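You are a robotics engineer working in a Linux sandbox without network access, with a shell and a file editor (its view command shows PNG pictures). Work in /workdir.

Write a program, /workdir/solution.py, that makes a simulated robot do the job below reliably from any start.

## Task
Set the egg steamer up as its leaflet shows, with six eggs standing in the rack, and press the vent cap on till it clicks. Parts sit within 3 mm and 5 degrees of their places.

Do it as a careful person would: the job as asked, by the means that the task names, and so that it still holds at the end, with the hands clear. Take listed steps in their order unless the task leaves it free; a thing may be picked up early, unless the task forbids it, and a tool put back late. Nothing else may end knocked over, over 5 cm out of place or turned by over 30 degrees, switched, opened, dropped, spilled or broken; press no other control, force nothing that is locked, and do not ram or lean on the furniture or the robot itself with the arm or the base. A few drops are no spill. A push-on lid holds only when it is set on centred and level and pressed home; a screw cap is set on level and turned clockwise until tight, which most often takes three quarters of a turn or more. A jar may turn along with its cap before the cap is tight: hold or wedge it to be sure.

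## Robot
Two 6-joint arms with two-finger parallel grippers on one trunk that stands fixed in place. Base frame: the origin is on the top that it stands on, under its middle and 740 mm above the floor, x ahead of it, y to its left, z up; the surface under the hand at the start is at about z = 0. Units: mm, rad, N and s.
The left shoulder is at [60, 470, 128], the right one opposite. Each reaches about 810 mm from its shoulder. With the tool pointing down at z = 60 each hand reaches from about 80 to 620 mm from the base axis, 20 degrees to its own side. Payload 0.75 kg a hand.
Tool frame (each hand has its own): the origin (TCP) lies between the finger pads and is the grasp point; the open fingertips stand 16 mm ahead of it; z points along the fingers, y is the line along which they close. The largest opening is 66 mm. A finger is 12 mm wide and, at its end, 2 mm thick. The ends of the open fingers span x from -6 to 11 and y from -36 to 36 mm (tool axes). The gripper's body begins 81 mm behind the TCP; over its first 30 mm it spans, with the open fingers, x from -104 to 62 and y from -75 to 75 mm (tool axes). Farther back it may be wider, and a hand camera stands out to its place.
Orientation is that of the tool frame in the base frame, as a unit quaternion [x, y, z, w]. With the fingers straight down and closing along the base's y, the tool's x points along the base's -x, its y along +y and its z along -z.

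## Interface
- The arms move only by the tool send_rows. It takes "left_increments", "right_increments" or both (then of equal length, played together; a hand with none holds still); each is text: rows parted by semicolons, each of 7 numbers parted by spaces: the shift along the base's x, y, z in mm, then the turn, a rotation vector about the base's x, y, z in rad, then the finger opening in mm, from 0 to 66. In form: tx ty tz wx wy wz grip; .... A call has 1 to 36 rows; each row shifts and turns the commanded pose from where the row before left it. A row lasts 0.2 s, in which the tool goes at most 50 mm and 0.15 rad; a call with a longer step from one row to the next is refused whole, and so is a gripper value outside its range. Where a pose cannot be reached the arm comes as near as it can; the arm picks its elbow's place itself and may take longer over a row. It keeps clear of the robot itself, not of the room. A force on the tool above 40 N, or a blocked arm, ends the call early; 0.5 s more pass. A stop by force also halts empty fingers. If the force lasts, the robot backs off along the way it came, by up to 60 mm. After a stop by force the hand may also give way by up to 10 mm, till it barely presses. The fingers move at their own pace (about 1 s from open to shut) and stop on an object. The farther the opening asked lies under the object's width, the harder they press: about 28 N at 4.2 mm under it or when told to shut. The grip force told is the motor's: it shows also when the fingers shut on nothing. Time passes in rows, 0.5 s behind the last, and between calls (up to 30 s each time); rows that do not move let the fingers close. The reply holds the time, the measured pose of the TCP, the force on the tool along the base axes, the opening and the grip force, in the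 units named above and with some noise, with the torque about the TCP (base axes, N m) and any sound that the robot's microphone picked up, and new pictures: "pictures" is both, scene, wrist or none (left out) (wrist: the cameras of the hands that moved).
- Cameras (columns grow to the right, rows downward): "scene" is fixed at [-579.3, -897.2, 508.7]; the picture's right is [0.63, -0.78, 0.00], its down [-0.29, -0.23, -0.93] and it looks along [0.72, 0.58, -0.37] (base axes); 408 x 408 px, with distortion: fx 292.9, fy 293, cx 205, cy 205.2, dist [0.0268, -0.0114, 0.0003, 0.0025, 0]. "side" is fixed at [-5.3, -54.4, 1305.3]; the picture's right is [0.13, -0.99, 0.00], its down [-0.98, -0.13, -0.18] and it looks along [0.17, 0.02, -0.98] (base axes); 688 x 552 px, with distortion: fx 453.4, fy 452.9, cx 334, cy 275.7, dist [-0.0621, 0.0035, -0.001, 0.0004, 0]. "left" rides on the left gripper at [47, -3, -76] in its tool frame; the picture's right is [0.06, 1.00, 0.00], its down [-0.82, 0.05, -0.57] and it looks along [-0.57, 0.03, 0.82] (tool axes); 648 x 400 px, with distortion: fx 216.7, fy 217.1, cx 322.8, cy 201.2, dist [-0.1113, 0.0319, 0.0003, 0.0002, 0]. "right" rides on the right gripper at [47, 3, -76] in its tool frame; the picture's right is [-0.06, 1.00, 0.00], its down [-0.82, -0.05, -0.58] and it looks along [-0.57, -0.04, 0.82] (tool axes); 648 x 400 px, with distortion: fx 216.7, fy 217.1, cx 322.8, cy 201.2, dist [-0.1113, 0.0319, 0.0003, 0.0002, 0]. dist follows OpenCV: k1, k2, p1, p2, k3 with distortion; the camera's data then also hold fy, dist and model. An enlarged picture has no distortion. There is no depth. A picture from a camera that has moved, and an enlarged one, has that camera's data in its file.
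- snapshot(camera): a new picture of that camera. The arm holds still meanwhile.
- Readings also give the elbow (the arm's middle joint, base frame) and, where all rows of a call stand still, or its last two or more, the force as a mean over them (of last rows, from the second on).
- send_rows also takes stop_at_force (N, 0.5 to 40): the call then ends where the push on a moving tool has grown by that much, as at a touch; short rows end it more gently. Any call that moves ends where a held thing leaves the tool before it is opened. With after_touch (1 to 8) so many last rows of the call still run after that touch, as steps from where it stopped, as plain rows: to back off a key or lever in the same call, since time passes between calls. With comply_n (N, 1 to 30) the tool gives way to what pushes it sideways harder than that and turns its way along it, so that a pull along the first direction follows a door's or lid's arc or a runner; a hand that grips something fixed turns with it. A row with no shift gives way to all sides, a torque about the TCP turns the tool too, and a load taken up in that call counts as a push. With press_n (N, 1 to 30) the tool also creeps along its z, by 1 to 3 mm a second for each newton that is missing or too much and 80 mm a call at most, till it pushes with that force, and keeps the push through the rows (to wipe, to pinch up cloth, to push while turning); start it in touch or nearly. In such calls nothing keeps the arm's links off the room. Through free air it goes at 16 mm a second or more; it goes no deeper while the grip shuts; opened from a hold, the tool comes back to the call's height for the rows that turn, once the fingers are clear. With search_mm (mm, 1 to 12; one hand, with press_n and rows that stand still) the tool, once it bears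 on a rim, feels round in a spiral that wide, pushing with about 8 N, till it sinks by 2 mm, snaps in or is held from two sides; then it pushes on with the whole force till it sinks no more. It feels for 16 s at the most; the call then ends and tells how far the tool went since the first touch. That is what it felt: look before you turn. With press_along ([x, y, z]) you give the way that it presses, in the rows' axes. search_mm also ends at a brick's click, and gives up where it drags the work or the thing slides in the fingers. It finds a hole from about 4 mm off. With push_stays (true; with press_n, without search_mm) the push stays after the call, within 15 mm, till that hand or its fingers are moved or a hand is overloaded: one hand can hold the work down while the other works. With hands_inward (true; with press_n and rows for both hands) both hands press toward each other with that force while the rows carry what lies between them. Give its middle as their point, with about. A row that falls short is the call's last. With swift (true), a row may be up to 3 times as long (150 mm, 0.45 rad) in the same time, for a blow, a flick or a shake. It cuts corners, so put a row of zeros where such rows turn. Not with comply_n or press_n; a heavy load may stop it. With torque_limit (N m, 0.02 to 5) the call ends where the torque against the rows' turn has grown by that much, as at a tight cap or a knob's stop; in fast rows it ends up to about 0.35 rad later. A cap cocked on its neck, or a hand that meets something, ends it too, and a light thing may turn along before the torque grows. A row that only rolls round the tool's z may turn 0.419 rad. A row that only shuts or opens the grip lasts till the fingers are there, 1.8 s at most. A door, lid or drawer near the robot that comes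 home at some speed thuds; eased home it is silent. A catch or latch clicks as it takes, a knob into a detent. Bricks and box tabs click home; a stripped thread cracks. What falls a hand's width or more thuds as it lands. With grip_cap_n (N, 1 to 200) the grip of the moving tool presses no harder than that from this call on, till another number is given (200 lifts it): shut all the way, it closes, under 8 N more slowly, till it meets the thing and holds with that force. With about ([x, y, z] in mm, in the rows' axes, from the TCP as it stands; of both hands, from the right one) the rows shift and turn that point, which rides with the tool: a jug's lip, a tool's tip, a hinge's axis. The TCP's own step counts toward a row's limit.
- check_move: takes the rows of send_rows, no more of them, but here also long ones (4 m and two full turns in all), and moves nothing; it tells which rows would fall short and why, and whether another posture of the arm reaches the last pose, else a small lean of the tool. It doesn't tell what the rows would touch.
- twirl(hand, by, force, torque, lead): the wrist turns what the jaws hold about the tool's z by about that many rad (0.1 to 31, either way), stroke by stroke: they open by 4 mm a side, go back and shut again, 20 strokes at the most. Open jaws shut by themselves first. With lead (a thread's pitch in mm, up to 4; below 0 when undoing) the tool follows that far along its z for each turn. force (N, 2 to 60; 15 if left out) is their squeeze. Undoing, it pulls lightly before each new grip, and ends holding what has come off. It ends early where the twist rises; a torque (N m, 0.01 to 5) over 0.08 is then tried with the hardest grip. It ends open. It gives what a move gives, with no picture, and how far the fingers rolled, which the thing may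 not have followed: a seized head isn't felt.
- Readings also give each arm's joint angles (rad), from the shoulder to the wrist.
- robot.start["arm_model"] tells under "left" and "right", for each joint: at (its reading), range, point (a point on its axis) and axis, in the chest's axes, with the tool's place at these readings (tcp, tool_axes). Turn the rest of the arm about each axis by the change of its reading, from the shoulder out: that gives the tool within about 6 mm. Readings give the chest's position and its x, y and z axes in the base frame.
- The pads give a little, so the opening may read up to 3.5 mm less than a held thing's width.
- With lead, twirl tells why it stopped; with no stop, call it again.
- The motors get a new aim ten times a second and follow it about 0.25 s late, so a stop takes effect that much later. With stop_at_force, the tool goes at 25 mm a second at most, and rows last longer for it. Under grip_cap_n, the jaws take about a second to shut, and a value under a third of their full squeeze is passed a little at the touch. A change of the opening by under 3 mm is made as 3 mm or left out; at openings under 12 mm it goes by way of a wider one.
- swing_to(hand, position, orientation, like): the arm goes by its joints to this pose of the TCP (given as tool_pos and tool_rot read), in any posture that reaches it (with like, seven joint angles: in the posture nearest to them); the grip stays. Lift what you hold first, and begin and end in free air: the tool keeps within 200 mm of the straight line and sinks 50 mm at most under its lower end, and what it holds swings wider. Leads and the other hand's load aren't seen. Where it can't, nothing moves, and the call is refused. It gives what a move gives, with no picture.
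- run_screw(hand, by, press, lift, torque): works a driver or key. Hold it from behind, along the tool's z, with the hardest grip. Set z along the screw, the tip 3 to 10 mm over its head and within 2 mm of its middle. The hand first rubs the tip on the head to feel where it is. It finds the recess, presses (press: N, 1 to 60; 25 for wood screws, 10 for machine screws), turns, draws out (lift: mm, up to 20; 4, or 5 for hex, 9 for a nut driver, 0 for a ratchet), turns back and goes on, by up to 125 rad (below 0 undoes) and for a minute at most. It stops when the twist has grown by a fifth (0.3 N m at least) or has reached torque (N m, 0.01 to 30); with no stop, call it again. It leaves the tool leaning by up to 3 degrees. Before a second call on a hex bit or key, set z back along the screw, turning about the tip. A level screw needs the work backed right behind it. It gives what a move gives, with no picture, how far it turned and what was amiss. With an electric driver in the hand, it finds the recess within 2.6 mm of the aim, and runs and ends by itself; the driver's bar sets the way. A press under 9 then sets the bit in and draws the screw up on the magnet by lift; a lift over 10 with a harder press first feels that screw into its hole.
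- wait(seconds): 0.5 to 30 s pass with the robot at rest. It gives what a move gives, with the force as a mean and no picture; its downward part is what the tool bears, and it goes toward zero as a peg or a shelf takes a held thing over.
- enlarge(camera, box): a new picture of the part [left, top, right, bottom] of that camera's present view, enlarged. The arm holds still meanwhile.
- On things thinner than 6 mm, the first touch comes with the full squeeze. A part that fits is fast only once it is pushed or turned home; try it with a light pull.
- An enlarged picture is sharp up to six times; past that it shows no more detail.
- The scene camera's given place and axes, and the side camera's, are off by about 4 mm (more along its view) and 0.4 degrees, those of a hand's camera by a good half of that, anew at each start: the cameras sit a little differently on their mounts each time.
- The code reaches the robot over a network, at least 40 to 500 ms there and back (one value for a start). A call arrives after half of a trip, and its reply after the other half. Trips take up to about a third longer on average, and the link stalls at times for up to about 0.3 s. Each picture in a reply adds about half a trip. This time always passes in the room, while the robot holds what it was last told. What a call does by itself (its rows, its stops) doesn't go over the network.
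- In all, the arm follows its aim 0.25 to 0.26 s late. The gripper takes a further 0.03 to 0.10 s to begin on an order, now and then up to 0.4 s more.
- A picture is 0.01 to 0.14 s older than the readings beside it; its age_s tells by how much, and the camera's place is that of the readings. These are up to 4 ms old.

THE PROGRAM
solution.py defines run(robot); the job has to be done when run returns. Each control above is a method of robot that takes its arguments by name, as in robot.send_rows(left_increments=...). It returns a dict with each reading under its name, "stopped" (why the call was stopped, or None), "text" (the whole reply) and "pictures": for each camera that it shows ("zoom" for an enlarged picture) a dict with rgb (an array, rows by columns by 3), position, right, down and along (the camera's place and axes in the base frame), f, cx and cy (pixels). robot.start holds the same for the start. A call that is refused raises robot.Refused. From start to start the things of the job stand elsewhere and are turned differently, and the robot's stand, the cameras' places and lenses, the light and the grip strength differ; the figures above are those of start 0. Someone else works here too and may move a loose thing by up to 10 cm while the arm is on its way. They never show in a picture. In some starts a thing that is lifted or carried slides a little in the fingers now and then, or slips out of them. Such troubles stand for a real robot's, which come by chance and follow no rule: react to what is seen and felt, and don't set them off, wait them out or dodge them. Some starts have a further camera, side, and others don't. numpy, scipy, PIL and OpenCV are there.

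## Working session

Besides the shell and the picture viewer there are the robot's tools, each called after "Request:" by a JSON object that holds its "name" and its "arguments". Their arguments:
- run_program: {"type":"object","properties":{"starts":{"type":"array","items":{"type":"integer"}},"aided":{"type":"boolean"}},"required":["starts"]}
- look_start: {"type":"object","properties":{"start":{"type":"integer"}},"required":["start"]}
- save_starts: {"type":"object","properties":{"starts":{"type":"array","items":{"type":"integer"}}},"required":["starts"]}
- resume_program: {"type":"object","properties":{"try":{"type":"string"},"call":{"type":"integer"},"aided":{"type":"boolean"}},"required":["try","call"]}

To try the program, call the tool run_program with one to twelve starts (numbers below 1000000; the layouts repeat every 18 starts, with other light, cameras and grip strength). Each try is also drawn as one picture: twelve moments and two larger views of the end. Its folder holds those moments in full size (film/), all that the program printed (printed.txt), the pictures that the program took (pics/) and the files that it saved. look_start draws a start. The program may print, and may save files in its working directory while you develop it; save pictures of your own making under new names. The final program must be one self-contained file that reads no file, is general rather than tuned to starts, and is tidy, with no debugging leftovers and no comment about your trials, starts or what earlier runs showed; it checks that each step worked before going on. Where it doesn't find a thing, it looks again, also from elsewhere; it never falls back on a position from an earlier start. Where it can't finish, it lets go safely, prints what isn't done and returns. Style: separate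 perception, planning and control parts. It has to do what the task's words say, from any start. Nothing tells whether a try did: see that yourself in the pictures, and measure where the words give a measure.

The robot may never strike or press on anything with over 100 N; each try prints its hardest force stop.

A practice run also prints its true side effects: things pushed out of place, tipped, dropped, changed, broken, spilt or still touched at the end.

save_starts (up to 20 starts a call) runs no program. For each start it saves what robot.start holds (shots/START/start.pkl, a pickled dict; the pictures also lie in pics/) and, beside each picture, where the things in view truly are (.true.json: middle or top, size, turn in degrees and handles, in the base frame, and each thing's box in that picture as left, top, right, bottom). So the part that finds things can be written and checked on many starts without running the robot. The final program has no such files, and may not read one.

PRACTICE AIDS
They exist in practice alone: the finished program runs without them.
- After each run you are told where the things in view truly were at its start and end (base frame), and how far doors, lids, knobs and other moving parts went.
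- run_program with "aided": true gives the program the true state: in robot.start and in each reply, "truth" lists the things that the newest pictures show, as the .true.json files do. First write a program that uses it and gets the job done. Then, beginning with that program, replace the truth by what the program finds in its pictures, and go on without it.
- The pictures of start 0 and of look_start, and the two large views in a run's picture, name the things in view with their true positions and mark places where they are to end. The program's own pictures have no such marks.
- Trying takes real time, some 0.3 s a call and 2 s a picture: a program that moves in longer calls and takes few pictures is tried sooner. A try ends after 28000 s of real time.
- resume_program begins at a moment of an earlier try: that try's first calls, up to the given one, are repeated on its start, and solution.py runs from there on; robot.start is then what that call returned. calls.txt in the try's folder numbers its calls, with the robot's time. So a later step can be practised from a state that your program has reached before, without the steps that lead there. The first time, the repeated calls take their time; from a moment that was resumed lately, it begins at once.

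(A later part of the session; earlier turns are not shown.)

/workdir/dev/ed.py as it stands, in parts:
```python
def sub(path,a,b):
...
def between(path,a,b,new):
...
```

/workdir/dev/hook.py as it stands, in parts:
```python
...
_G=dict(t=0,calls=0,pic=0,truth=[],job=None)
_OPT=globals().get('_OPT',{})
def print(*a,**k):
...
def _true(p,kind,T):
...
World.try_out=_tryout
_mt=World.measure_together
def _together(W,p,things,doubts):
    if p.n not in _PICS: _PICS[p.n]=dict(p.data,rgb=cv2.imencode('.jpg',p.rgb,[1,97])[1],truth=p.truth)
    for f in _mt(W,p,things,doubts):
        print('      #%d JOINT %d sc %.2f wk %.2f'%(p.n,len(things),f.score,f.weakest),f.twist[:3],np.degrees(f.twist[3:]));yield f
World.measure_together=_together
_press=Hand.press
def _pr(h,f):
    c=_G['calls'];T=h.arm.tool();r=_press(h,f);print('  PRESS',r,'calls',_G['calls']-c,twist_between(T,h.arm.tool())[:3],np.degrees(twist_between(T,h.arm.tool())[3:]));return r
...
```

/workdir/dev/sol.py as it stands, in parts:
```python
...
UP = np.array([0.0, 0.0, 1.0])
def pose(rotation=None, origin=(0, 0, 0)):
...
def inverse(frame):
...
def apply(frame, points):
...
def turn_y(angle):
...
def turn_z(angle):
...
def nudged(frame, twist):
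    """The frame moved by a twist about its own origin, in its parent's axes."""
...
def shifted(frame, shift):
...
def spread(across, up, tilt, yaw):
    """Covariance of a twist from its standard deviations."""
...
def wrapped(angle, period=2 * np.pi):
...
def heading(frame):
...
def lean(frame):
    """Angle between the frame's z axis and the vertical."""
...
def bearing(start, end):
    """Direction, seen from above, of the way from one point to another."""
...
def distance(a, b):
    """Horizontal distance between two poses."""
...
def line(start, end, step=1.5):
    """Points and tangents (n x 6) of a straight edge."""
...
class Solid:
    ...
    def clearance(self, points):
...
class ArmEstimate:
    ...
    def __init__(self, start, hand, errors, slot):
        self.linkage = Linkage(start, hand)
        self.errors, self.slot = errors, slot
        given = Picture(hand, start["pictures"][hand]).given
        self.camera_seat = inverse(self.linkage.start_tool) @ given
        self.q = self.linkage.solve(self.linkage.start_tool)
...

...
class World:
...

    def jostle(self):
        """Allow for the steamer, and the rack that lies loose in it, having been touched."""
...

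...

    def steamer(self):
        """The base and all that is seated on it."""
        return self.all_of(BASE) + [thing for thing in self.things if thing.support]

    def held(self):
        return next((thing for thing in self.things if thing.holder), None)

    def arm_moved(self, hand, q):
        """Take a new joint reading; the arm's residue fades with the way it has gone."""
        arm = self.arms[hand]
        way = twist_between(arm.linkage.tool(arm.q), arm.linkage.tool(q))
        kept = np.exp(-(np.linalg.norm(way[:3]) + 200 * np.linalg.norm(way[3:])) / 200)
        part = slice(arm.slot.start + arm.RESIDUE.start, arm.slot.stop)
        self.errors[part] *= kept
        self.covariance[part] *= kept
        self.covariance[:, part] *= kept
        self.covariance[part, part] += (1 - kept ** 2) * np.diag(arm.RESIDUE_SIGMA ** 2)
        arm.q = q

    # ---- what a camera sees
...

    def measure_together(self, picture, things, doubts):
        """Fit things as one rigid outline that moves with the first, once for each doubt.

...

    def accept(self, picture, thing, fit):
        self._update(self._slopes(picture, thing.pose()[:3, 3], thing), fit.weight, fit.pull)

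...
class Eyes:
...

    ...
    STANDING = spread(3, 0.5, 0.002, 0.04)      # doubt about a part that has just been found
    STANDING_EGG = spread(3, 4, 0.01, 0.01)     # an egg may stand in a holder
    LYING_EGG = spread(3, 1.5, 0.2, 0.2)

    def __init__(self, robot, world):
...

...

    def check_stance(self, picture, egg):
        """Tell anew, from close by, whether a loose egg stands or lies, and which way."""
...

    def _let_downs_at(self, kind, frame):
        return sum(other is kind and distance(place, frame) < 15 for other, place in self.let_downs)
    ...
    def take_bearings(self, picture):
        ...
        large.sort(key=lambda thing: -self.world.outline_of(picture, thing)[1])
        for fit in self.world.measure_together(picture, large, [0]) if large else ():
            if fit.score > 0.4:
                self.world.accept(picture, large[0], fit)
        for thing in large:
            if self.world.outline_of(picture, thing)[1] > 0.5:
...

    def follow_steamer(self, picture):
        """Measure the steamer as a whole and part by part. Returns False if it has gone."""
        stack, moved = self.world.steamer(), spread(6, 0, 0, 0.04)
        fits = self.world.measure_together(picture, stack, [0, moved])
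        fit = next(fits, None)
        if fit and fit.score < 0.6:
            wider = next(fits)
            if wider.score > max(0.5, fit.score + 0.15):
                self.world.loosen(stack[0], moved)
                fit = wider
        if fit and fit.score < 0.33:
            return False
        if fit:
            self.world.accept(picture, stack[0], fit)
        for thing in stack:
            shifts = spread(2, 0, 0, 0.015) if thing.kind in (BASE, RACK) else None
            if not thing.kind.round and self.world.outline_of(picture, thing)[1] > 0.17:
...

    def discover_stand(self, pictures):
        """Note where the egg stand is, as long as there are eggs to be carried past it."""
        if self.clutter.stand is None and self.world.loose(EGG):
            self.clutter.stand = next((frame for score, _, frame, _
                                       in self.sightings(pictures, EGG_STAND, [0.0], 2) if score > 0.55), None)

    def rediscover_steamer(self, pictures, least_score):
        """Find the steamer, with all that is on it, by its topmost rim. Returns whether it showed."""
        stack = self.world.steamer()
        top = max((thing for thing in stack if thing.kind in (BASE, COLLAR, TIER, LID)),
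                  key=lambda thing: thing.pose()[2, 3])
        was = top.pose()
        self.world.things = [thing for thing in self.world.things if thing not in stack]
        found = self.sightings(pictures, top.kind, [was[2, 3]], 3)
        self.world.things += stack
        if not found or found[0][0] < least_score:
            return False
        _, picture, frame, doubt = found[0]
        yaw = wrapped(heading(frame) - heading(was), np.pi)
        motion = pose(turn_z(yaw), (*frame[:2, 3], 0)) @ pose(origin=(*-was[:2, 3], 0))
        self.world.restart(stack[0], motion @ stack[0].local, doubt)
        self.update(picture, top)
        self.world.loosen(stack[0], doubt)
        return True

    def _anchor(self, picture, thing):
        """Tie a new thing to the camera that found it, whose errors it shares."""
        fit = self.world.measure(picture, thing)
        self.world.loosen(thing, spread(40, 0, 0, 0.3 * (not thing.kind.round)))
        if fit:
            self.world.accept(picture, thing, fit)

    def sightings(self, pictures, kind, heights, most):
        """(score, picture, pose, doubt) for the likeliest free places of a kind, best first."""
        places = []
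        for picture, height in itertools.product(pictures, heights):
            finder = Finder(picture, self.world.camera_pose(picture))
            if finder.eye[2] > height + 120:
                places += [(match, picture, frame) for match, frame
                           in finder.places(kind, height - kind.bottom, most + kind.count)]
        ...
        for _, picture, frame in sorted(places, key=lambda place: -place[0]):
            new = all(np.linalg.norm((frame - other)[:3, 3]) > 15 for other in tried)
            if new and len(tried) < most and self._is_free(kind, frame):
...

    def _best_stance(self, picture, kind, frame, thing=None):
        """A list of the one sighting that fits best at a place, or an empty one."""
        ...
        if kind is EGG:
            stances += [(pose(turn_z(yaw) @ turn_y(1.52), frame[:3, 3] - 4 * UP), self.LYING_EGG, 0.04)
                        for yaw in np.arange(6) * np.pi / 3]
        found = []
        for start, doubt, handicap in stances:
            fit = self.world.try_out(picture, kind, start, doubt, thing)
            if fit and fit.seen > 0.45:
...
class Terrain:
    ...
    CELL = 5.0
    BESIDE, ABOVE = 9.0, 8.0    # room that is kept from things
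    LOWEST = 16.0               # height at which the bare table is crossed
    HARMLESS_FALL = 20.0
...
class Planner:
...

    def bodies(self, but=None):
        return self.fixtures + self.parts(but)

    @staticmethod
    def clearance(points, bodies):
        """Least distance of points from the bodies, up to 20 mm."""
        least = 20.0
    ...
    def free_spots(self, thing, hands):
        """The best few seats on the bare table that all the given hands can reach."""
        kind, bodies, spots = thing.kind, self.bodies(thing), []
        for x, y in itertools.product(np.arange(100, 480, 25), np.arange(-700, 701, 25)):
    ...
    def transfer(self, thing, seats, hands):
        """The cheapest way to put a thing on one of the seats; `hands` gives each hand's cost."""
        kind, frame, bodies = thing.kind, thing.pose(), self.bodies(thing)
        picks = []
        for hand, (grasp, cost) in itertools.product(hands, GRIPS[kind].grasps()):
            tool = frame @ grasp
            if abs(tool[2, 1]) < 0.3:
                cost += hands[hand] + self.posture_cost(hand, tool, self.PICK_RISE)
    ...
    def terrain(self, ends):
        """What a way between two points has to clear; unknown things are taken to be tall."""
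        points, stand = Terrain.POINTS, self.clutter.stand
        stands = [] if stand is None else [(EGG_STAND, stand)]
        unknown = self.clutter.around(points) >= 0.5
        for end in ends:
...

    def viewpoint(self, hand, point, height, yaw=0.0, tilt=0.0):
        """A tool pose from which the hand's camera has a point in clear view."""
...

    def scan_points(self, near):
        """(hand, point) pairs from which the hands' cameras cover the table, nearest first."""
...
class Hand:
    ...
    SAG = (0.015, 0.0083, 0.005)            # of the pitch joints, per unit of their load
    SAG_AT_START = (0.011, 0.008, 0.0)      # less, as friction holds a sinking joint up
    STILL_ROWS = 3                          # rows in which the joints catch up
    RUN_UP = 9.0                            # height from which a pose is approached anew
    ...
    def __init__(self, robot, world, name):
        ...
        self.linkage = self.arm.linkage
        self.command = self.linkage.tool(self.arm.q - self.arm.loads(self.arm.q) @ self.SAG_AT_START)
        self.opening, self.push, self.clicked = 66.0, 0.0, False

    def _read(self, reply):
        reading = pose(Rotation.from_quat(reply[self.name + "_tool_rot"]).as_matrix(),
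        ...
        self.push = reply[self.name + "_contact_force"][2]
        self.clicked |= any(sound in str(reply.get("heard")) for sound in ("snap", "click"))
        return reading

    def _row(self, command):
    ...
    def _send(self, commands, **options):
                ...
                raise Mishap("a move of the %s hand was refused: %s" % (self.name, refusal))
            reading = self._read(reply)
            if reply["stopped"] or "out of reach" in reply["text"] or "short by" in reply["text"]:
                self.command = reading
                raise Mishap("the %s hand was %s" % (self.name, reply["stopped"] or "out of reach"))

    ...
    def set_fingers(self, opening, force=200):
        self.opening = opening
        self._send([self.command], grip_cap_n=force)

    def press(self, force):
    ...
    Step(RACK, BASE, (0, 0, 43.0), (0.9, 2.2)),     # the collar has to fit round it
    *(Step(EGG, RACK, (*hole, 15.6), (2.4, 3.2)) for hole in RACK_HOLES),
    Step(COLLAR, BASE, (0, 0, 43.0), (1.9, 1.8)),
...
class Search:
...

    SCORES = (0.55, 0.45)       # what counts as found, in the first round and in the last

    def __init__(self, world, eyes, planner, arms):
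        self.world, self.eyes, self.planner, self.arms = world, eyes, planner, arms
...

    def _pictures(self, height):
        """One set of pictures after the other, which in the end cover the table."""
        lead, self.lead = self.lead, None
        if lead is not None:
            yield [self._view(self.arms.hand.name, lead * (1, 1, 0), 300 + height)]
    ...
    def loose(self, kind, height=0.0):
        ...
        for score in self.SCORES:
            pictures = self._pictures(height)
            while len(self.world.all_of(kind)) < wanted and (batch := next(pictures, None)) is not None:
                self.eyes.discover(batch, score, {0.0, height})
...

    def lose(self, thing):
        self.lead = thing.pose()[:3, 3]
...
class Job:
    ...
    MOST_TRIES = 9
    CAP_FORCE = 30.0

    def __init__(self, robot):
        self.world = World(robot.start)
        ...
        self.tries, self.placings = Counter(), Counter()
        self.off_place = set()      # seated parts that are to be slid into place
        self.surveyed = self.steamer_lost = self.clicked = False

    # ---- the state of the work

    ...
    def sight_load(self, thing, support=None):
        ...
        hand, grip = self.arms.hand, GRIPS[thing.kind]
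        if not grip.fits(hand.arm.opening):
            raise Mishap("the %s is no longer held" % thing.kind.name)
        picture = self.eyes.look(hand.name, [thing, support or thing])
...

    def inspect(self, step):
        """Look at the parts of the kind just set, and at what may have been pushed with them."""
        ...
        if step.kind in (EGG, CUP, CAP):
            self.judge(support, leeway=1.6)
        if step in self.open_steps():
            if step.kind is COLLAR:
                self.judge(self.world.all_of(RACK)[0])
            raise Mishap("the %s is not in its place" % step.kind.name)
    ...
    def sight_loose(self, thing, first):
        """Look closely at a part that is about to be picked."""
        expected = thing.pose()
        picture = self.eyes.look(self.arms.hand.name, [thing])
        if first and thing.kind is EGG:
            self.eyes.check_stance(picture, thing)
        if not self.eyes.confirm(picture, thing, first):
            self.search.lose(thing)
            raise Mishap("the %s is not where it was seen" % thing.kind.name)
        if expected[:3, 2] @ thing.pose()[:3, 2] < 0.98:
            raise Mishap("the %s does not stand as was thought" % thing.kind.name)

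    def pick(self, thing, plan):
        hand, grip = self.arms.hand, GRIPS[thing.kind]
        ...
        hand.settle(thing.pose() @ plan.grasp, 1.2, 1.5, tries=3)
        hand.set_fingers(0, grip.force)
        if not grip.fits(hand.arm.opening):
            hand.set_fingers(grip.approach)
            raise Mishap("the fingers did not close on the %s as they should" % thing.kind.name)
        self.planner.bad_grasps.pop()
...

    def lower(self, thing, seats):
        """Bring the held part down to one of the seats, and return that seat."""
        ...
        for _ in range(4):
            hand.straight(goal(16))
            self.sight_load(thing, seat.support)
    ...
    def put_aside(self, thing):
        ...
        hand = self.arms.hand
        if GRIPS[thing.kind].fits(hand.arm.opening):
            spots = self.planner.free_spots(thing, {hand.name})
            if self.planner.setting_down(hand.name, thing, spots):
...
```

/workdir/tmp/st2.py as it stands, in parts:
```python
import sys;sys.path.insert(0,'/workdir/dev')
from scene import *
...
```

View /workdir/tmp/m0.png

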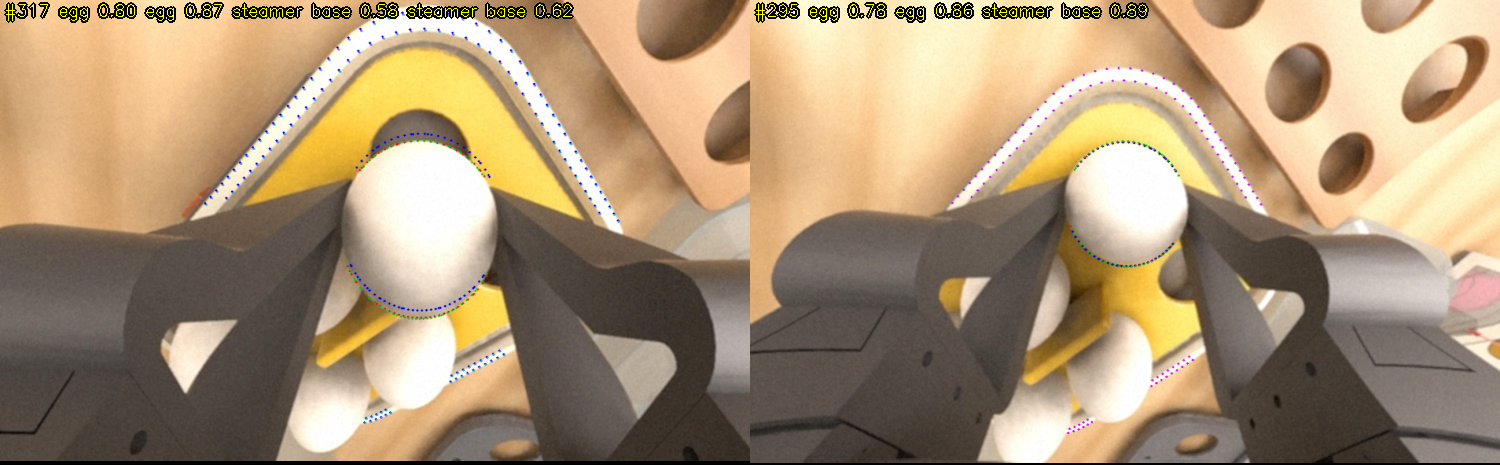

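```bash
cd /workdir; cp -r src tmp/src_034; cat dev/ed.py; cat > tmp/e1.py <<'E'
import sys;sys.path.insert(0,'/workdir/dev')
from ed import *
# ---------------- control
sub(C,'''    SAG_AT_START = (0.011, 0.008, 0.0)      # less, as friction holds a sinking joint up
''','''    SAG_AT_REST = (0.011, 0.008, 0.0)       # less, as friction holds a sinking joint up
''')
sub(C,'''        self.command = self.linkage.tool(self.arm.q - self.arm.loads(self.arm.q) @ self.SAG_AT_START)
        self.opening, self.push, self.clicked = 66.0, 0.0, False

''','''        self.command = self._command_at_rest()
        self.opening, self.push = 66.0, 0.0
        self.clicked = self.lost_load = False

    def _command_at_rest(self):
        return self.linkage.tool(self.arm.q - self.arm.loads(self.arm.q) @ self.SAG_AT_REST)

''')
sub(C,'''for sound in ("snap", "click"))
        return reading
''','''for sound in ("snap", "click"))
        self.lost_load |= "left the tool" in str(reply["stopped"])
''')
sub(C,'''            reading = self._read(reply)
''','''            self._read(reply)
''')
sub(C,'''                self.command = reading
''','''                self.command = self._command_at_rest()
''')
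sub(C,'''        self.opening = opening
        self._send([self.command], grip_cap_n=force)
''','''        self.opening, self.lost_load = opening, False
        self._send([self.command], grip_cap_n=force)

    def holds(self, kind):
        return not self.lost_load and GRIPS[kind].fits(self.arm.opening)
''')
# ---------------- world
sub(W,'''    def jostle(self):''','''    def unsettle(self, hand):
        """Allow for an arm being farther from its estimate than is usual."""
        arm = self.arms[hand]
        self.covariance[arm.residue_slot, arm.residue_slot] += np.diag((3 * arm.RESIDUE_SIGMA) ** 2)

    def jostle(self):''')
sub(W,'''        part = slice(arm.slot.start + arm.RESIDUE.start, arm.slot.stop)
''','''        part = arm.residue_slot
''')
sub(W,'''        self.errors, self.slot = errors, slot
''','''        self.errors, self.slot = errors, slot
        self.residue_slot = slice(slot.start + self.RESIDUE.start, slot.stop)
''')
# ---------------- eyes
sub(E,'''    STANDING_EGG = spread(3, 4, 0.01, 0.01)     # an egg may stand in a holder
    LYING_EGG = spread(3, 1.5, 0.2, 0.2)
''','''    STANDING_EGG = spread(3, 4, 0.01, 0.01)     # an egg may rest in a holder
    LYING_EGG = spread(3, 6, 0.2, 0.2)
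''')
between(E,'    def check_stance(','    def _let_downs_at(','''    def stands_upright(self, picture, egg):
        """Whether a loose egg that is taken to be upright plainly shows as such."""
        fit = self.world.measure(picture, egg, self.STANDING_EGG)
        return lean(egg.pose()) < 0.05 and fit is not None and fit.score > 0.85

    def possible_stances(self, egg):
        """Guesses (score, pose, doubt) that between them cover the ways in which an egg may rest."""
        slants = [(0, 0)] + list(itertools.product((0.7, 1.5), np.arange(6) * np.pi / 3))
        return [(0.0, pose(turn_z(yaw) @ turn_y(tilt), egg.pose()[:3, 3]), self.LYING_EGG)
                for tilt, yaw in slants]

    def narrow_stances(self, picture, egg, guesses):
        """The better guesses at an egg's pose, best first, once a picture has been taken in."""
        narrowed = []
        for score, frame, doubt in guesses:
            fit = self.world.try_out(picture, EGG, frame, doubt, egg)
            if fit and fit.score > 0.4:
                doubt = np.linalg.inv(np.linalg.inv(doubt) + fit.weight) + spread(1.2, 1.2, 0.01, 0.01)
                narrowed.append((score + fit.score, nudged(frame, fit.twist), doubt))
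        return sorted(narrowed, key=lambda guess: -guess[0])

''')
between(E,'    def follow_steamer(','        if fit:\n            self.world.accept(picture, stack[0], fit)\n        for thing in stack:','''    def follow_steamer(self, picture):
        """Measure the steamer as a whole and part by part. Returns False if it has gone."""
        stack = self.world.steamer()
        fit = self.world.measure_together(picture, stack)
        for poor, moved in ((0.6, spread(6, 0, 0, 0.04)), (0.4, spread(18, 0, 0, 0.08))):
            if fit and fit.score < poor:
                if fit.score < 0.45:
                    self.world.unsettle(picture.camera)
                wider = self.world.measure_together(picture, stack, moved)
                if wider.score > max(0.5, fit.score + 0.15):
                    self.world.loosen(stack[0], moved)
                    fit = wider
        if fit and fit.score < 0.33:
            return False
''')
sub(E,'''        for fit in self.world.measure_together(picture, large, [0]) if large else ():
            if fit.score > 0.4:
                self.world.accept(picture, large[0], fit)
''','''        fit = large and self.world.measure_together(picture, large)
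        if fit and fit.score > 0.4:
            self.world.accept(picture, large[0], fit)
''')
between(W,'    def measure_together(','    def accept(','''    def measure_together(self, picture, things, doubt=0):
        """Fit things as one rigid outline that moves with the first.

        Such a fit is hard to mislead but not fine. There is none if too little shows.
        """
        frame, edges = things[0].pose(), []
        for thing in things:
            own, relative = self.outline_of(picture, thing)[0], inverse(frame) @ thing.pose()
            edges.append(np.c_[apply(relative, own[:, :3]), own[:, 3:] @ relative[:3, :3].T])
        edges = np.vstack(edges)
        if len(edges) <= 80:
            return None
        slopes = self._slopes(picture, frame[:3, 3], things[0])
        fit = self._fit(picture, lambda at: (edges, 1.0), frame, slopes, doubt)
        return fit.blunted(spread(1.0, 1.0, 0.005, 0.005))

''')
between(E,'    def discover_stand(','    def _anchor(','''    def discover_stand(self, pictures):
        """Keep track of the egg stand, as long as there are eggs to be carried past it."""
        if not self.world.loose(EGG):
            return
        if self.clutter.stand is not None:
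            fits = [self.world.try_out(picture, EGG_STAND, self.clutter.stand, self.STANDING)
                    for picture in pictures]
            if max((fit.score for fit in fits if fit and fit.seen > 0.6), default=1) > 0.4:
                return
        found = self.sightings(pictures, EGG_STAND, [0.0], 2)
        self.clutter.stand = next((frame for score, _, frame, _ in found if score > 0.55), None)

    def rediscover_steamer(self, pictures, least_score):
        """Find the steamer, with all that is on it, by its topmost rim. Returns whether it showed."""
        stack = self.world.steamer()
        base, was = stack[0], stack[0].local
        top = max((thing for thing in stack if thing.kind in (BASE, COLLAR, TIER, LID)),
                  key=lambda thing: thing.pose()[2, 3])
        rim = top.pose()
        places = [(1.0, picture, rim) for picture in pictures[:1]]
        places += self._places(pictures, top.kind, [rim[2, 3]], 3)[:3]
        best = least_score, None, was, None
        for _, picture, frame in places:
            yaw = wrapped(heading(frame) - heading(rim), np.pi)
            base.local = pose(turn_z(yaw), (*frame[:2, 3], 0)) @ pose(origin=(*-rim[:2, 3], 0)) @ was
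            close = self.look(picture.camera, stack)
            fit = self.world.measure_together(close, stack, spread(5, 0, 0, 0.05))
            if fit and fit.score > best[0]:
                best = fit.score, close, base.local, fit
            if best[0] > 0.7:
                break
        _, picture, base.local, fit = best
        if fit:
            self.world.loosen(base, spread(40, 0, 0, 0.3))
            self.world.accept(picture, base, fit)
            self.world.loosen(base, spread(2, 0, 0, 0.02))
        return fit is not None

''')
between(E,'    def sightings(','            new = all(','''    def _places(self, pictures, kind, heights, most):
        """(match, picture, pose) for places at which a part may stand at one of the heights, best first."""
        places = []
        for picture, height in itertools.product(pictures, heights):
            finder = Finder(picture, self.world.camera_pose(picture))
            if finder.eye[2] > height + 120:
                places += [(match, picture, frame) for match, frame
                           in finder.places(kind, height - kind.bottom, most)]
        return sorted(places, key=lambda place: -place[0])

    def sightings(self, pictures, kind, heights, most):
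        """(score, picture, pose, doubt) for the likeliest free places of a kind, best first."""
        found, tried = [], []
        for _, picture, frame in self._places(pictures, kind, heights, most + kind.count):
''')
sub(E,'def _best_stance(self, picture, kind, frame, thing=None):','def _best_stance(self, picture, kind, frame):')
sub(E,'try_out(picture, kind, start, doubt, thing)','try_out(picture, kind, start, doubt)')
sub(E,'''            stances += [(pose(turn_z(yaw) @ turn_y(1.52), frame[:3, 3] - 4 * UP), self.LYING_EGG, 0.04)
''','''            rise = 7 if frame[2, 3] > EGG.top + 10 else -4      # lying on the rack or on the table
            stances += [(pose(turn_z(yaw) @ turn_y(1.52), frame[:3, 3] + rise * UP), self.LYING_EGG, 0.04)
''')
# ---------------- planning
sub(P,'''    BESIDE, ABOVE = 9.0, 8.0    # room that is kept from things
    LOWEST = 16.0 ''','''    BESIDE, ABOVE = 11.0, 13.0  # room that is kept from things, as a load may slide in the fingers
    LOWEST = 17.0 ''')
sub(P,'''    def bodies(self, but=None):
        return self.fixtures + self.parts(but)
''','''    def bodies(self, but=None):
        return self.fixtures + self.parts(but)

    def stands(self):
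        return [] if self.clutter.stand is None else [(EGG_STAND, self.clutter.stand)]
''')
sub(P,"kind, bodies, spots = thing.kind, self.bodies(thing), []","kind, bodies, spots = thing.kind, self.bodies(thing) + self.stands(), []")
sub(P,'''        kind, frame, bodies = thing.kind, thing.pose(), self.bodies(thing)
        picks = []
''','''        kind, frame, bodies = thing.kind, thing.pose(), self.bodies(thing)
        if self.clearance(frame[None, :3, 3] * (1, 1, 0), self.stands()) > 5:
            bodies += self.stands()
        picks = []
''')
sub(P,'''        points, stand = Terrain.POINTS, self.clutter.stand
        stands = [] if stand is None else [(EGG_STAND, stand)]
''','''        points, stands = Terrain.POINTS, self.stands()
''')
between(P,'    def viewpoint(','    def scan_points(','''    def aimed(self, hand, rotation, ahead, point, height):
        """The tool pose that has the hand's camera at `height` and a point `ahead` of the fingers' line."""
        sight = rotation @ (-ahead, 0, 1)
        eye = point - sight * (height - point[2]) / -sight[2]
        return pose(rotation, eye - rotation @ self.world.arms[hand].camera_seat[:3, 3])

    def viewpoint(self, hand, point, height, yaw=0.0, tilt=0.0):
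        """A tool pose from which the hand's camera has a point in clear view."""
        shoulder = self.world.arms[hand].linkage.shoulder
        rotation = turn_z(bearing(shoulder, point) + yaw) @ turn_y(-tilt) @ DOWN
        return self.raised(hand, self.kept_out(hand, self.aimed(hand, rotation, 0.22, point, height), 190), 0)

    def slanting_views(self, hand, point):
        """Two tool poses, a quarter turn apart, from which a point is seen at a slant."""
        views = []
        for yaw in ALL_ROUND:
            ideal = self.aimed(hand, turn_z(yaw) @ turn_y(-0.2) @ DOWN, 0.75, point, self.CRUISE + 100)
            tool = self.raised(hand, self.kept_out(hand, ideal, 200), 0)
            cost = self.posture_cost(hand, tool, 0) + self.crowding_cost(tool, 66, self.bodies())
            views.append((min(cost, 99) + 0.3 * distance(tool, ideal), tool))
        pair = min(zip(views, views[6:] + views[:6]), key=lambda pair: pair[0][0] + pair[1][0])
        return [tool for cost, tool in pair if cost < 99]

''')
# ---------------- job
sub(J,"(*hole, 15.6), (2.4, 3.2))","(*hole, 15.6), (2.4, 5.0))")
sub(J,'''    def _pictures(self, height):
        """One set of pictures after the other, which in the end cover the table."""
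        lead, self.lead = self.lead, None
''','''    def _pictures(self, height, lead=None):
        """One set of pictures after the other, which in the end cover the table."""
''')
sub(J,'''            pictures = self._pictures(height)
''','''            pictures, self.lead = self._pictures(height, self.lead), None
''')
between(J,'    def steamer(self):','    def lose(self','''    def steamer(self):
        """Find the steamer again after it may have been moved."""
        lead = self.world.all_of(BASE)[0].pose()[:3, 3]
        if not any(self.eyes.rediscover_steamer(pictures, score)
                   for score in self.SCORES for pictures in self._pictures(100, lead)):
            raise GiveUp("the steamer was not found again")
        for seated, loose in itertools.product(self.world.steamer()[1:], self.world.things[:]):
            if loose in self.world.loose(seated.kind) and distance(loose.pose(), seated.pose()) < 15:
                self.world.forget(loose)    # it was that seated part, seen after the move

    def stance(self, egg):
        """(pose, doubt) of an egg as it shows from two sides, or None if it does not show."""
        guesses, hand = self.eyes.possible_stances(egg), self.arms.hand.name
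        for tool in self.planner.slanting_views(hand, egg.pose()[:3, 3]):
            self.arms.travel(tool)
            guesses = self.eyes.narrow_stances(self.eyes.look(hand, [egg]), egg, guesses) or guesses
        return guesses[0][1:] if guesses[0][0] else None

''')
sub(J,'''        self.off_place = set()      # seated parts that are to be slid into place
        self.surveyed = self.steamer_lost = self.clicked = False
''','''        self.off_place = set()      # seated parts that are to be slid into place
        self.studied = set()        # loose eggs that have been looked at from two sides
        self.surveyed = self.steamer_lost = self.clicked = False
''')
sub(J,'''        if not grip.fits(hand.arm.opening):
            raise Mishap("the %s is no longer held"''','''        if not hand.holds(thing.kind):
            raise Mishap("the %s is no longer held"''')
sub(J,'''            self.judge(support, leeway=1.6)
''','''            self.judge(support, leeway=1.6)
        if step.kind is EGG and self.part_at(step):
            self.study(self.part_at(step), self.EGG_LEAN + 0.02 * (self.placings[step] - 1))
''')
sub(J,'''    def inspect(self, step):''','''    def study(self, egg, allowed_lean=-1.0):
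        """Find out how an egg stands; if it leans more than is allowed, it is to be picked as it is."""
        stance = self.search.stance(egg)
        if stance and lean(stance[0]) > allowed_lean:
            self.world.restart(egg, *stance)
            self.studied.add(egg)
        elif not stance and not egg.support:
            self.search.lose(egg)

    def inspect(self, step):''')
sub(J,'''    CAP_FORCE = 30.0
''','''    CAP_FORCE = 30.0
    EGG_LEAN = 0.08
''')
between(J,'        expected = thing.pose()\n','    def pick(','''        picture = self.eyes.look(self.arms.hand.name, [thing])
        if first and thing.kind is EGG and thing not in self.studied:
            if not self.eyes.stands_upright(picture, thing):
                self.study(thing)
                raise Mishap("the egg was not plainly standing where it was seen")
        if not self.eyes.confirm(picture, thing, first):
            self.search.lose(thing)
            raise Mishap("the %s is not where it was seen" % thing.kind.name)

''')
sub(J,'''        hand.set_fingers(0, grip.force)
        if not grip.fits(hand.arm.opening):
''','''        hand.set_fingers(0, grip.force)
        self.studied.discard(thing)
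        if not hand.holds(thing.kind):
''')
between(J,'    def lower(self, thing, seats):','            hand.straight(goal(16))','''    def carry(self, thing, seats):
        """Bring the held part over one of the seats; returns that, and the height for letting go."""
        hand = self.arms.hand
        for _ in range(3):
            held_as, chosen = thing.local, self.planner.setting_down(hand.name, thing, seats)
            if not chosen:
                raise Mishap("the %s cannot be set down as it is held" % thing.kind.name)
            seat, drop = chosen
            goal = shifted(seat.pose() @ inverse(held_as), drop * UP)
            low_way = thing.kind.round and self.planner.low_route(hand.name, thing, shifted(goal, 24 * UP))
            if low_way:
                hand.follow(low_way, 16)
            else:
                self.arms.travel(self.planner.raised(hand.name, goal, 68))
            self.sight_load(thing, seat.support)
            if np.linalg.norm((thing.local - held_as)[:3, 3]) < 3.5 or not thing.kind.round:
                break
        return seat, drop

    def lower(self, thing, seats):
        """Bring the held part down to one of the seats, and return that seat."""
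        hand = self.arms.hand
        seat, drop = self.carry(thing, seats)

        def goal(height):
            return shifted(seat.pose() @ inverse(thing.local), (drop + height) * UP)

        for _ in range(4):
''')
sub(J,'''        if GRIPS[thing.kind].fits(hand.arm.opening):
            spots''','''        self.steamer_lost = True    # it may have been pushed
        if hand.holds(thing.kind):
            spots''')
H='/workdir/dev/hook.py'
between(H,'_mt=World.measure_together','_press=Hand.press','''_mt=World.measure_together
def _together(W,p,things,doubt=0):
    if p.n not in _PICS: _PICS[p.n]=dict(p.data,rgb=cv2.imencode('.jpg',p.rgb,[1,97])[1],truth=p.truth)
    f=_mt(W,p,things,doubt)
    if f: print('      #%d JOINT %d sc %.2f wk %.2f'%(p.n,len(things),f.score,f.weakest),f.twist[:3],np.degrees(f.twist[3:]))
    return f
World.measure_together=_together
''')
open(H,'a').write('''_ns=Eyes.narrow_stances
def _narrow(E,p,egg,g):
    r=_ns(E,p,egg,g);_G['sp']=p
    print('      narrow #%d'%p.n,' '.join('%.2f/%.0f@%.0f'%(s,np.degrees(lean(T)),np.degrees(np.arctan2(T[1,2],T[0,2]))) for s,T,_ in r[:7]));return r
Eyes.narrow_stances=_narrow
_st=Search.stance
def _stance(S,egg):
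    r=_st(S,egg);print(' STANCE','seated' if egg.support else 'loose',r and r[0][:3,3].round(),r and _true(_G['sp'],EGG,r[0]));return r
Search.stance=_stance
if _OPT.get('drop'):
    import random
    _rng=random.Random();_snd=Hand._send;_G['drops']=0;_fol=Hand.follow
    def _send(h,commands,**o):
        t=h.world.held()
        if t and t.kind.name in _OPT['drop'] and len(commands)>22 and _G['drops']<_OPT.get('most',4) and _G.get('dropped')!=len(h.world.steamer()):
            _rng.seed(int(1e4*abs(h.arm.q.sum()))+_OPT.get('seed',0))
            low=[k for k in range(4,min(len(commands)-5,33)) if (h.arm.tool(h.linkage.solve(commands[k]))@t.local)[2,3]+t.kind.bottom<_OPT.get('below',30) or k>len(commands)-11]
            if low:
                k=_rng.choice(low[-5:] if _rng.random()<.4 else low);_G['drops']+=1;_G['dropped']=len(h.world.steamer())
                rows=[h._row(c) for c in commands[:k]];h.opening=GRIPS[t.kind].release;rows+=[h._row(c) for c in commands[k:k+3]]
                r=h.robot.send_rows(**{h.name+'_increments':';'.join(rows)});h._read(r);h.lost_load=True
                print(' DROP',t.kind.name,'row',k,'of',len(commands),t.pose()[:3,3].round(),r.get('heard'));raise Mishap('the test let go')
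        _snd(h,commands,**o)
    Hand._send=_send
''')
E
python tmp/e1.py; ./build.sh; python -c "
import importlib.util,sys
sys.path.insert(0,'dev');import sol"; cat dev/o_noegg.py; cat build.sh
```

```text
def sub(path,a,b):
    s=open(path).read();assert s.count(a)==1,(path,a[:60],s.count(a));open(path,'w').write(s.replace(a,b))
def between(path,a,b,new):
    s=open(path).read();i=s.index(a);j=s.index(b,i) if b else len(s);open(path,'w').write(s[:i]+new+s[j:])
G,M,F,D,W,E,P,C,J=['/workdir/src/'+x+'.py' for x in '00_geometry 10_models 20_fitting 22_finding 25_world 30_eyes 40_planning 50_control 60_job'.split()]
_OPT={'skip':['egg']}
#!/bin/bash
# build.sh [extra files]: concatenates src parts (and dev extras) into solution.py / dev/sol.py
cd /workdir
cat src/[0-9]*.py > dev/sol.py
cat src/[0-9]*.py "$@" > solution.py
```

```bash
cd /workdir; python - <<'E'
import glob,re,collections,numpy as np
D=collections.defaultdict(list)
for f in glob.glob('runs/03[124]*/dev.txt'):
    L=open(f).read().split('\n');seen=set()
    for i,l in enumerate(L):
        m=re.search(r'#(\d+) JOINT (\d+) sc ([\d.]+)',l)
        if m and m[1] not in seen:
            seen.add(m[1]);held=any('#%s '%m[1] in x and 'held' in x for x in L[max(0,i-5):i])
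            D[(int(m[2]),held)].append(float(m[3]))
for k in sorted(D): print(k,len(D[k]),np.percentile(D[k],[0,10,50,90]).round(2))
E
cat > dev/o_drop.py <<'E'
_OPT={'skip':['clear collar','upper tier','omelette cup','lid','vent cap'],'drop':['egg'],'most':4}
E
./build.sh dev/o_drop.py dev/hook.py
```

```text
(1, True) 33 [0.42 0.59 0.85 0.96]
(2, False) 13 [0.56 0.58 0.63 0.78]
(2, True) 45 [0.6  0.68 0.76 0.84]
(3, False) 15 [0.66 0.68 0.76 0.82]
(3, True) 55 [0.42 0.59 0.75 0.82]
(4, False) 21 [0.61 0.68 0.77 0.83]
(4, True) 45 [0.58 0.65 0.78 0.84]
(5, False) 20 [0.42 0.53 0.78 0.84]
(5, True) 47 [0.19 0.61 0.75 0.84]
(6, False) 208 [0.43 0.52 0.65 0.8 ]
(6, True) 49 [0.4  0.66 0.78 0.87]
(7, False) 23 [0.64 0.74 0.86 0.91]
(7, True) 65 [0.29 0.52 0.73 0.83]
(8, False) 26 [0.59 0.71 0.87 0.94]
(8, True) 43 [0.4  0.68 0.78 0.85]
(9, False) 13 [0.76 0.84 0.89 0.93]
(9, True) 39 [0.67 0.71 0.74 0.81]
(10, False) 19 [0.69 0.7  0.76 0.83]
(10, True) 37 [0.68 0.7  0.77 0.8 ]
(11, False) 11 [0.67 0.68 0.69 0.72]
(11, True) 35 [0.61 0.66 0.73 0.77]
(12, False) 11 [0.7  0.72 0.76 0.79]
(12, True) 35 [0.59 0.69 0.75 0.81]
(13, False) 11 [0.67 0.72 0.81 0.84]
(13, True) 45 [0.41 0.45 0.56 0.66]
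(14, False) 11 [0.51 0.57 0.64 0.7 ]
(14, True) 41 [0.53 0.58 0.65 0.72]
(15, False) 11 [0.51 0.52 0.66 0.73]
```

```bash
cd /workdir; python - <<'E'
import sys;sys.path.insert(0,'/workdir/dev')
from ed import *
sub(J,'''        if not any(self.eyes.rediscover_steamer(pictures, score)
                   for score in self.SCORES for pictures''','''        if not any(self.eyes.rediscover_steamer(pictures, score)
                   for score in self.STEAMER_SCORES for pictures''')
sub(J,'''in the first round and in the last
''','''in the first round and in the last
    STEAMER_SCORES = (0.48, 0.38)
''')
E
./build.sh dev/o_drop.py dev/hook.py
```

```text
(no output)
```

Request:
{"name": "run_program", "arguments": {"starts": [1,6,10,11], "aided": true}}

```text
start 1: the program ran to its end; ended at 1513 s after 602 calls; force stops 0; side effects: none; picture: runs/035_start1/film.png
truly, at the start (base frame, mm): steamer base middle [237.0, 14.0, 26.0], turned -92.0 degrees; water dish middle [286.0, 246.0, 10.0], turned -92.0 degrees; egg rack middle [425.0, 235.0, 17.0], turned -92.0 degrees; clear collar middle [223.0, -231.0, 30.0], turned -88.0 degrees; upper tier middle [406.0, -229.0, 18.0], turned -78.0 degrees; omelette cup middle [181.0, -395.0, 13.0], turned -82.0 degrees; omelette cup middle [466.0, -451.0, 13.0], turned 142.0 degrees; steamer lid middle [438.0, 12.0, 32.0], turned -78.0 degrees; white egg middle [284.0, 448.0, 36.0], turned 4.0 degrees; white egg middle [38.0, 164.0, 28.0], turned 124.0 degrees; white egg middle [553.0, 410.0, 28.0], turned 1.0 degrees; white egg middle [116.0, 298.0, 28.0], turned -125.0 degrees; white egg middle [348.0, 394.0, 36.0], turned 4.0 degrees; white egg middle [407.0, 399.0, 36.0], turned 4.0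 degrees; vent cap middle [360.0, -440.0, 8.0], turned -170.0 degrees; steamer leaflet middle [637.0, 4.0, 133.0], turned -90.0 degrees
truly, at the end (base frame, mm): steamer base middle [237.0, 14.0, 26.0], turned -92.0 degrees; water dish middle [238.0, 13.0, 31.0], turned -92.0 degrees; egg rack middle [239.0, 14.0, 60.0], turned -92.0 degrees; clear collar middle [223.0, -231.0, 30.0], turned -88.0 degrees; upper tier middle [406.0, -229.0, 18.0], turned -78.0 degrees; omelette cup middle [181.0, -395.0, 13.0], turned -82.0 degrees; omelette cup middle [466.0, -451.0, 13.0], turned 142.0 degrees; steamer lid middle [438.0, 12.0, 32.0], turned -78.0 degrees; white egg middle [212.0, 73.0, 58.0], turned 178.0 degrees; white egg middle [211.0, 15.0, 62.0], turned 115.0 degrees; white egg middle [268.0, 13.0, 63.0], turned 13.0 degrees; white egg middle [209.0, -44.0, 62.0], turned -146.0 degrees; white egg middle [313.0, 136.0, 22.0], turned 43.0 degrees; white egg middle [267.0, -46.0, 61.0], turned -2.0 degrees; vent cap middle [360.0, -440.0, 8.0], turned -170.0 degrees; whipper bowl middle [280.0, 695.0, 38.0], turned -90.0 degrees
Trying again, as the test let go.
Trying again, as the test let go.
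Trying again, as the test let go.
Trying again, as the egg was not plainly standing where it was seen.
Trying again, as the test let go.
Trying again, as the egg was not plainly standing where it was seen.
Trying again, as the egg was not plainly standing where it was seen.
Trying again, as the egg is not where it was seen.
Trying again, as the egg was not plainly standing where it was seen.
Trying again, as the egg was not plainly standing where it was seen.
Trying again, as the egg was not plainly standing where it was seen.
Trying again, as the egg was not plainly standing where it was seen.
Trying again, as the egg is not in its place.
Trying again, as the egg was not plainly standing where it was seen.
Trying again, as the egg is not in its place.
Trying again, as the egg is not in its place.
Trying again, as the egg was not plainly standing where it was seen.
Trying again, as the egg is not in its place.
Stopped, as the egg could not be set in its place. Not done: egg.
cpu 335 t 1512 calls 602

start 6: the program ran to its end; ended at 1445 s after 595 calls; force stops 0; side effects: none; picture: runs/035_start6/film.png
truly, at the start (base frame, mm): steamer base middle [235.0, 15.0, 26.0], turned -98.0 degrees; water dish middle [211.0, 248.0, 10.0], turned -91.0 degrees; egg rack middle [457.0, 241.0, 17.0], turned -93.0 degrees; clear collar middle [148.0, -236.0, 30.0], turned -12.0 degrees; upper tier middle [417.0, -233.0, 18.0], turned 84.0 degrees; omelette cup middle [504.0, -480.0, 13.0], turned 101.0 degrees; omelette cup middle [211.0, -384.0, 13.0], turned -158.0 degrees; steamer lid middle [435.0, 13.0, 32.0], turned -101.0 degrees; white egg middle [287.0, 456.0, 36.0], turned 3.0 degrees; white egg middle [197.0, 398.0, 28.0], turned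 -38.0 degrees; white egg middle [405.0, 462.0, 36.0], turned 3.0 degrees; white egg middle [290.0, 398.0, 36.0], turned 3.0 degrees; white egg middle [349.0, 401.0, 36.0], turned 3.0 degrees; white egg middle [589.0, 345.0, 28.0], turned 69.0 degrees; vent cap middle [220.0, -504.0, 8.0], turned 177.0 degrees; steamer leaflet middle [639.0, 0.0, 133.0], turned -90.0 degrees
truly, at the end (base frame, mm): steamer base middle [235.0, 15.0, 26.0], turned -98.0 degrees; water dish middle [238.0, 16.0, 31.0], turned -97.0 degrees; egg rack middle [238.0, 15.0, 60.0], turned -97.0 degrees; clear collar middle [148.0, -236.0, 30.0], turned -12.0 degrees; upper tier middle [417.0, -233.0, 18.0], turned 84.0 degrees; omelette cup middle [504.0, -480.0, 13.0], turned 101.0 degrees; omelette cup middle [211.0, -384.0, 13.0], turned -158.0 degrees; steamer lid middle [435.0, 13.0, 32.0], turned -101.0 degrees; white egg middle [196.0, 284.0, 21.0], turned -145.0 degrees; white egg middle [202.0, -39.0, 61.0], turned -127.0 degrees; white egg middle [274.0, 70.0, 62.0], turned -98.0 degrees; white egg middle [259.0, -47.0, 62.0], turned -7.0 degrees; white egg middle [209.0, 19.0, 63.0], turned 69.0 degrees; white egg middle [267.0, 12.0, 62.0], turned -149.0 degrees; vent cap middle [220.0, -504.0, 8.0], turned 177.0 degrees; whipper bowl middle [280.0, 695.0, 38.0], turned -90.0 degrees
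Trying again, as the left hand was out of reach.
Trying again, as the test let go.
Trying again, as the egg was not plainly standing where it was seen.
Trying again, as the test let go.
Trying again, as the egg was not plainly standing where it was seen.
Trying again, as the test let go.
Trying again, as the test let go.
Trying again, as the egg was not plainly standing where it was seen.
Trying again, as the egg was not plainly standing where it was seen.
Trying again, as the egg was not plainly standing where it was seen.
Trying again, as the egg was not plainly standing where it was seen.
Trying again, as the egg was not plainly standing where it was seen.
Trying again, as the egg was not plainly standing where it was seen.
Trying again, as the egg is not in its place.
Trying again, as the egg was not plainly standing where it was seen.
Trying again, as the egg was not plainly standing where it was seen.
Trying again, as the egg was not plainly standing where it was seen.
Stopped, as the egg could not be set in its place. Not done: egg.
cpu 280 t 1445 calls 595

start 10: the program ran to its end; ended at 1167 s after 541 calls; force stops 0; side effects: none; picture: runs/035_start10/film.png
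truly, at the start (base frame, mm): steamer base middle [243.0, 9.0, 26.0], turned 176.0 degrees; water dish middle [177.0, 214.0, 10.0], turned 87.0 degrees; egg rack middle [377.0, 225.0, 17.0], turned -103.0 degrees; clear collar middle [178.0, -212.0, 30.0], turned 1.0 degrees; upper tier middle [500.0, -364.0, 18.0], turned -20.0 degrees; omelette cup middle [277.0, -339.0, 13.0], turned -57.0 degrees; omelette cup middle [278.0, -483.0, 13.0], turned -52.0 degrees; steamer lid middle [450.0, -69.0, 32.0], turned -90.0 degrees; white egg middle [290.0, 443.0, 36.0], turned -2.0 degrees; white egg middle [349.0, 441.0, 36.0], turned -2.0 degrees; white egg middle [98.0, 327.0, 22.0], turned 41.0 degrees; white egg middle [287.0, 385.0, 36.0], turned -2.0 degrees; white egg middle [175.0, 394.0, 28.0], turned 15.0 degrees; white egg middle [414.0, 524.0, 28.0], turned -94.0 degrees; vent cap middle [202.0, -430.0, 8.0], turned 99.0 degrees; wooden egg stand middle [348.0, 412.0, 11.0], turned -2.0 degrees
truly, at the end (base frame, mm): steamer base middle [243.0, 9.0, 26.0], turned 176.0 degrees; water dish middle [242.0, 7.0, 31.0], turned 176.0 degrees; egg rack middle [242.0, 7.0, 60.0], turned -3.0 degrees; clear collar middle [178.0, -212.0, 30.0], turned 1.0 degrees; upper tier middle [500.0, -364.0, 18.0], turned -20.0 degrees; omelette cup middle [277.0, -339.0, 13.0], turned -57.0 degrees; omelette cup middle [278.0, -483.0, 13.0], turned -52.0 degrees; steamer lid middle [450.0, -69.0, 32.0], turned -90.0 degrees; white egg middle [241.0, -22.0, 62.0], turned -64.0 degrees; white egg middle [287.0, 260.0, 22.0], turned -129.0 degrees; white egg middle [303.0, 33.0, 62.0], turned 52.0 degrees; white egg middle [182.0, -18.0, 62.0], turned -70.0 degrees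; white egg middle [299.0, -25.0, 63.0], turned 102.0 degrees; white egg middle [185.0, 40.0, 63.0], turned 12.0 degrees; vent cap middle [202.0, -430.0, 8.0], turned 99.0 degrees; whipper bowl middle [280.0, 695.0, 38.0], turned -90.0 degrees
Trying again, as the test let go.
Trying again, as the egg was not plainly standing where it was seen.
Trying again, as the test let go.
Trying again, as the test let go.
Trying again, as the test let go.
Trying again, as the egg was not plainly standing where it was seen.
Trying again, as the egg was not plainly standing where it was seen.
Trying again, as the egg was not plainly standing where it was seen.
Trying again, as the egg was not plainly standing where it was seen.
Trying again, as the egg was not plainly standing where it was seen.
Trying again, as the egg was not plainly standing where it was seen.
Trying again, as the egg was not plainly standing where it was seen.
Trying again, as the egg was not plainly standing where it was seen.
Trying again, as the egg was not plainly standing where it was seen.
Trying again, as the egg cannot be set down as it is held.
Trying again, as the egg was not plainly standing where it was seen.
Trying again, as the egg was not plainly standing where it was seen.
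Stopped, as the egg could not be set in its place. Not done: egg.
cpu 310 t 1167 calls 541

start 11: the program ran to its end; ended at 972 s after 413 calls; force stops 0; side effects: none; picture: runs/035_start11/film.png
truly, at the start (base frame, mm): steamer base middle [240.0, -23.0, 26.0], turned -114.0 degrees; water dish middle [194.0, 244.0, 10.0], turned -18.0 degrees; egg rack middle [416.0, 228.0, 17.0], turned -97.0 degrees; clear collar middle [211.0, -290.0, 30.0], turned -54.0 degrees; upper tier middle [445.0, -240.0, 18.0], turned -89.0 degrees; omelette cup middle [433.0, -397.0, 13.0], turned -68.0 degrees; omelette cup middle [206.0, -501.0, 13.0], turned -21.0 degrees; steamer lid middle [451.0, 12.0, 32.0], turned -89.0 degrees; white egg middle [270.0, 444.0, 36.0], turned 2.0 degrees; white egg middle [329.0, 446.0, 36.0], turned 2.0 degrees; white egg middle [509.0, 428.0, 28.0], turned -44.0 degrees; white egg middle [48.0, 282.0, 28.0], turned 89.0 degrees; white egg middle [331.0, 388.0, 36.0], turned 2.0 degrees; white egg middle [390.0, 391.0, 36.0], turned 2.0 degrees; vent cap middle [347.0, -491.0, 8.0], turned 124.0 degrees; steamer leaflet middle [638.0, -97.0, 133.0], turned -90.0 degrees
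truly, at the end (base frame, mm): steamer base middle [240.0, -23.0, 26.0], turned -114.0 degrees; water dish middle [242.0, -24.0, 31.0], turned -114.0 degrees; egg rack middle [241.0, -25.0, 60.0], turned -114.0 degrees; clear collar middle [211.0, -290.0, 30.0], turned -54.0 degrees; upper tier middle [445.0, -240.0, 18.0], turned -89.0 degrees; omelette cup middle [433.0, -397.0, 13.0], turned -68.0 degrees; omelette cup middle [206.0, -501.0, 13.0], turned -21.0 degrees; steamer lid middle [451.0, 12.0, 32.0], turned -89.0 degrees; white egg middle [215.0, -13.0, 62.0], turned -168.0 degrees; white egg middle [267.0, -37.0, 62.0], turned -84.0 degrees; white egg middle [239.0, 41.0, 63.0], turned -159.0 degrees; white egg middle [190.0, -67.0, 62.0], turned 65.0 degrees; white egg middle [174.0, 288.0, 22.0], turned -136.0 degrees; white egg middle [243.0, -90.0, 63.0], turned -71.0 degrees; vent cap middle [347.0, -491.0, 8.0], turned 124.0 degrees; whipper bowl middle [280.0, 695.0, 38.0], turned -90.0 degrees
Trying again, as the test let go.
Trying again, as the test let go.
Trying again, as the test let go.
Trying again, as the test let go.
Trying again, as the egg was not plainly standing where it was seen.
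Trying again, as the egg was not plainly standing where it was seen.
Trying again, as the egg was not plainly standing where it was seen.
Trying again, as the egg was not plainly standing where it was seen.
Trying again, as the egg was not plainly standing where it was seen.
Stopped, as the egg could not be set in its place. Not done: egg.
cpu 205 t 972 calls 413
```

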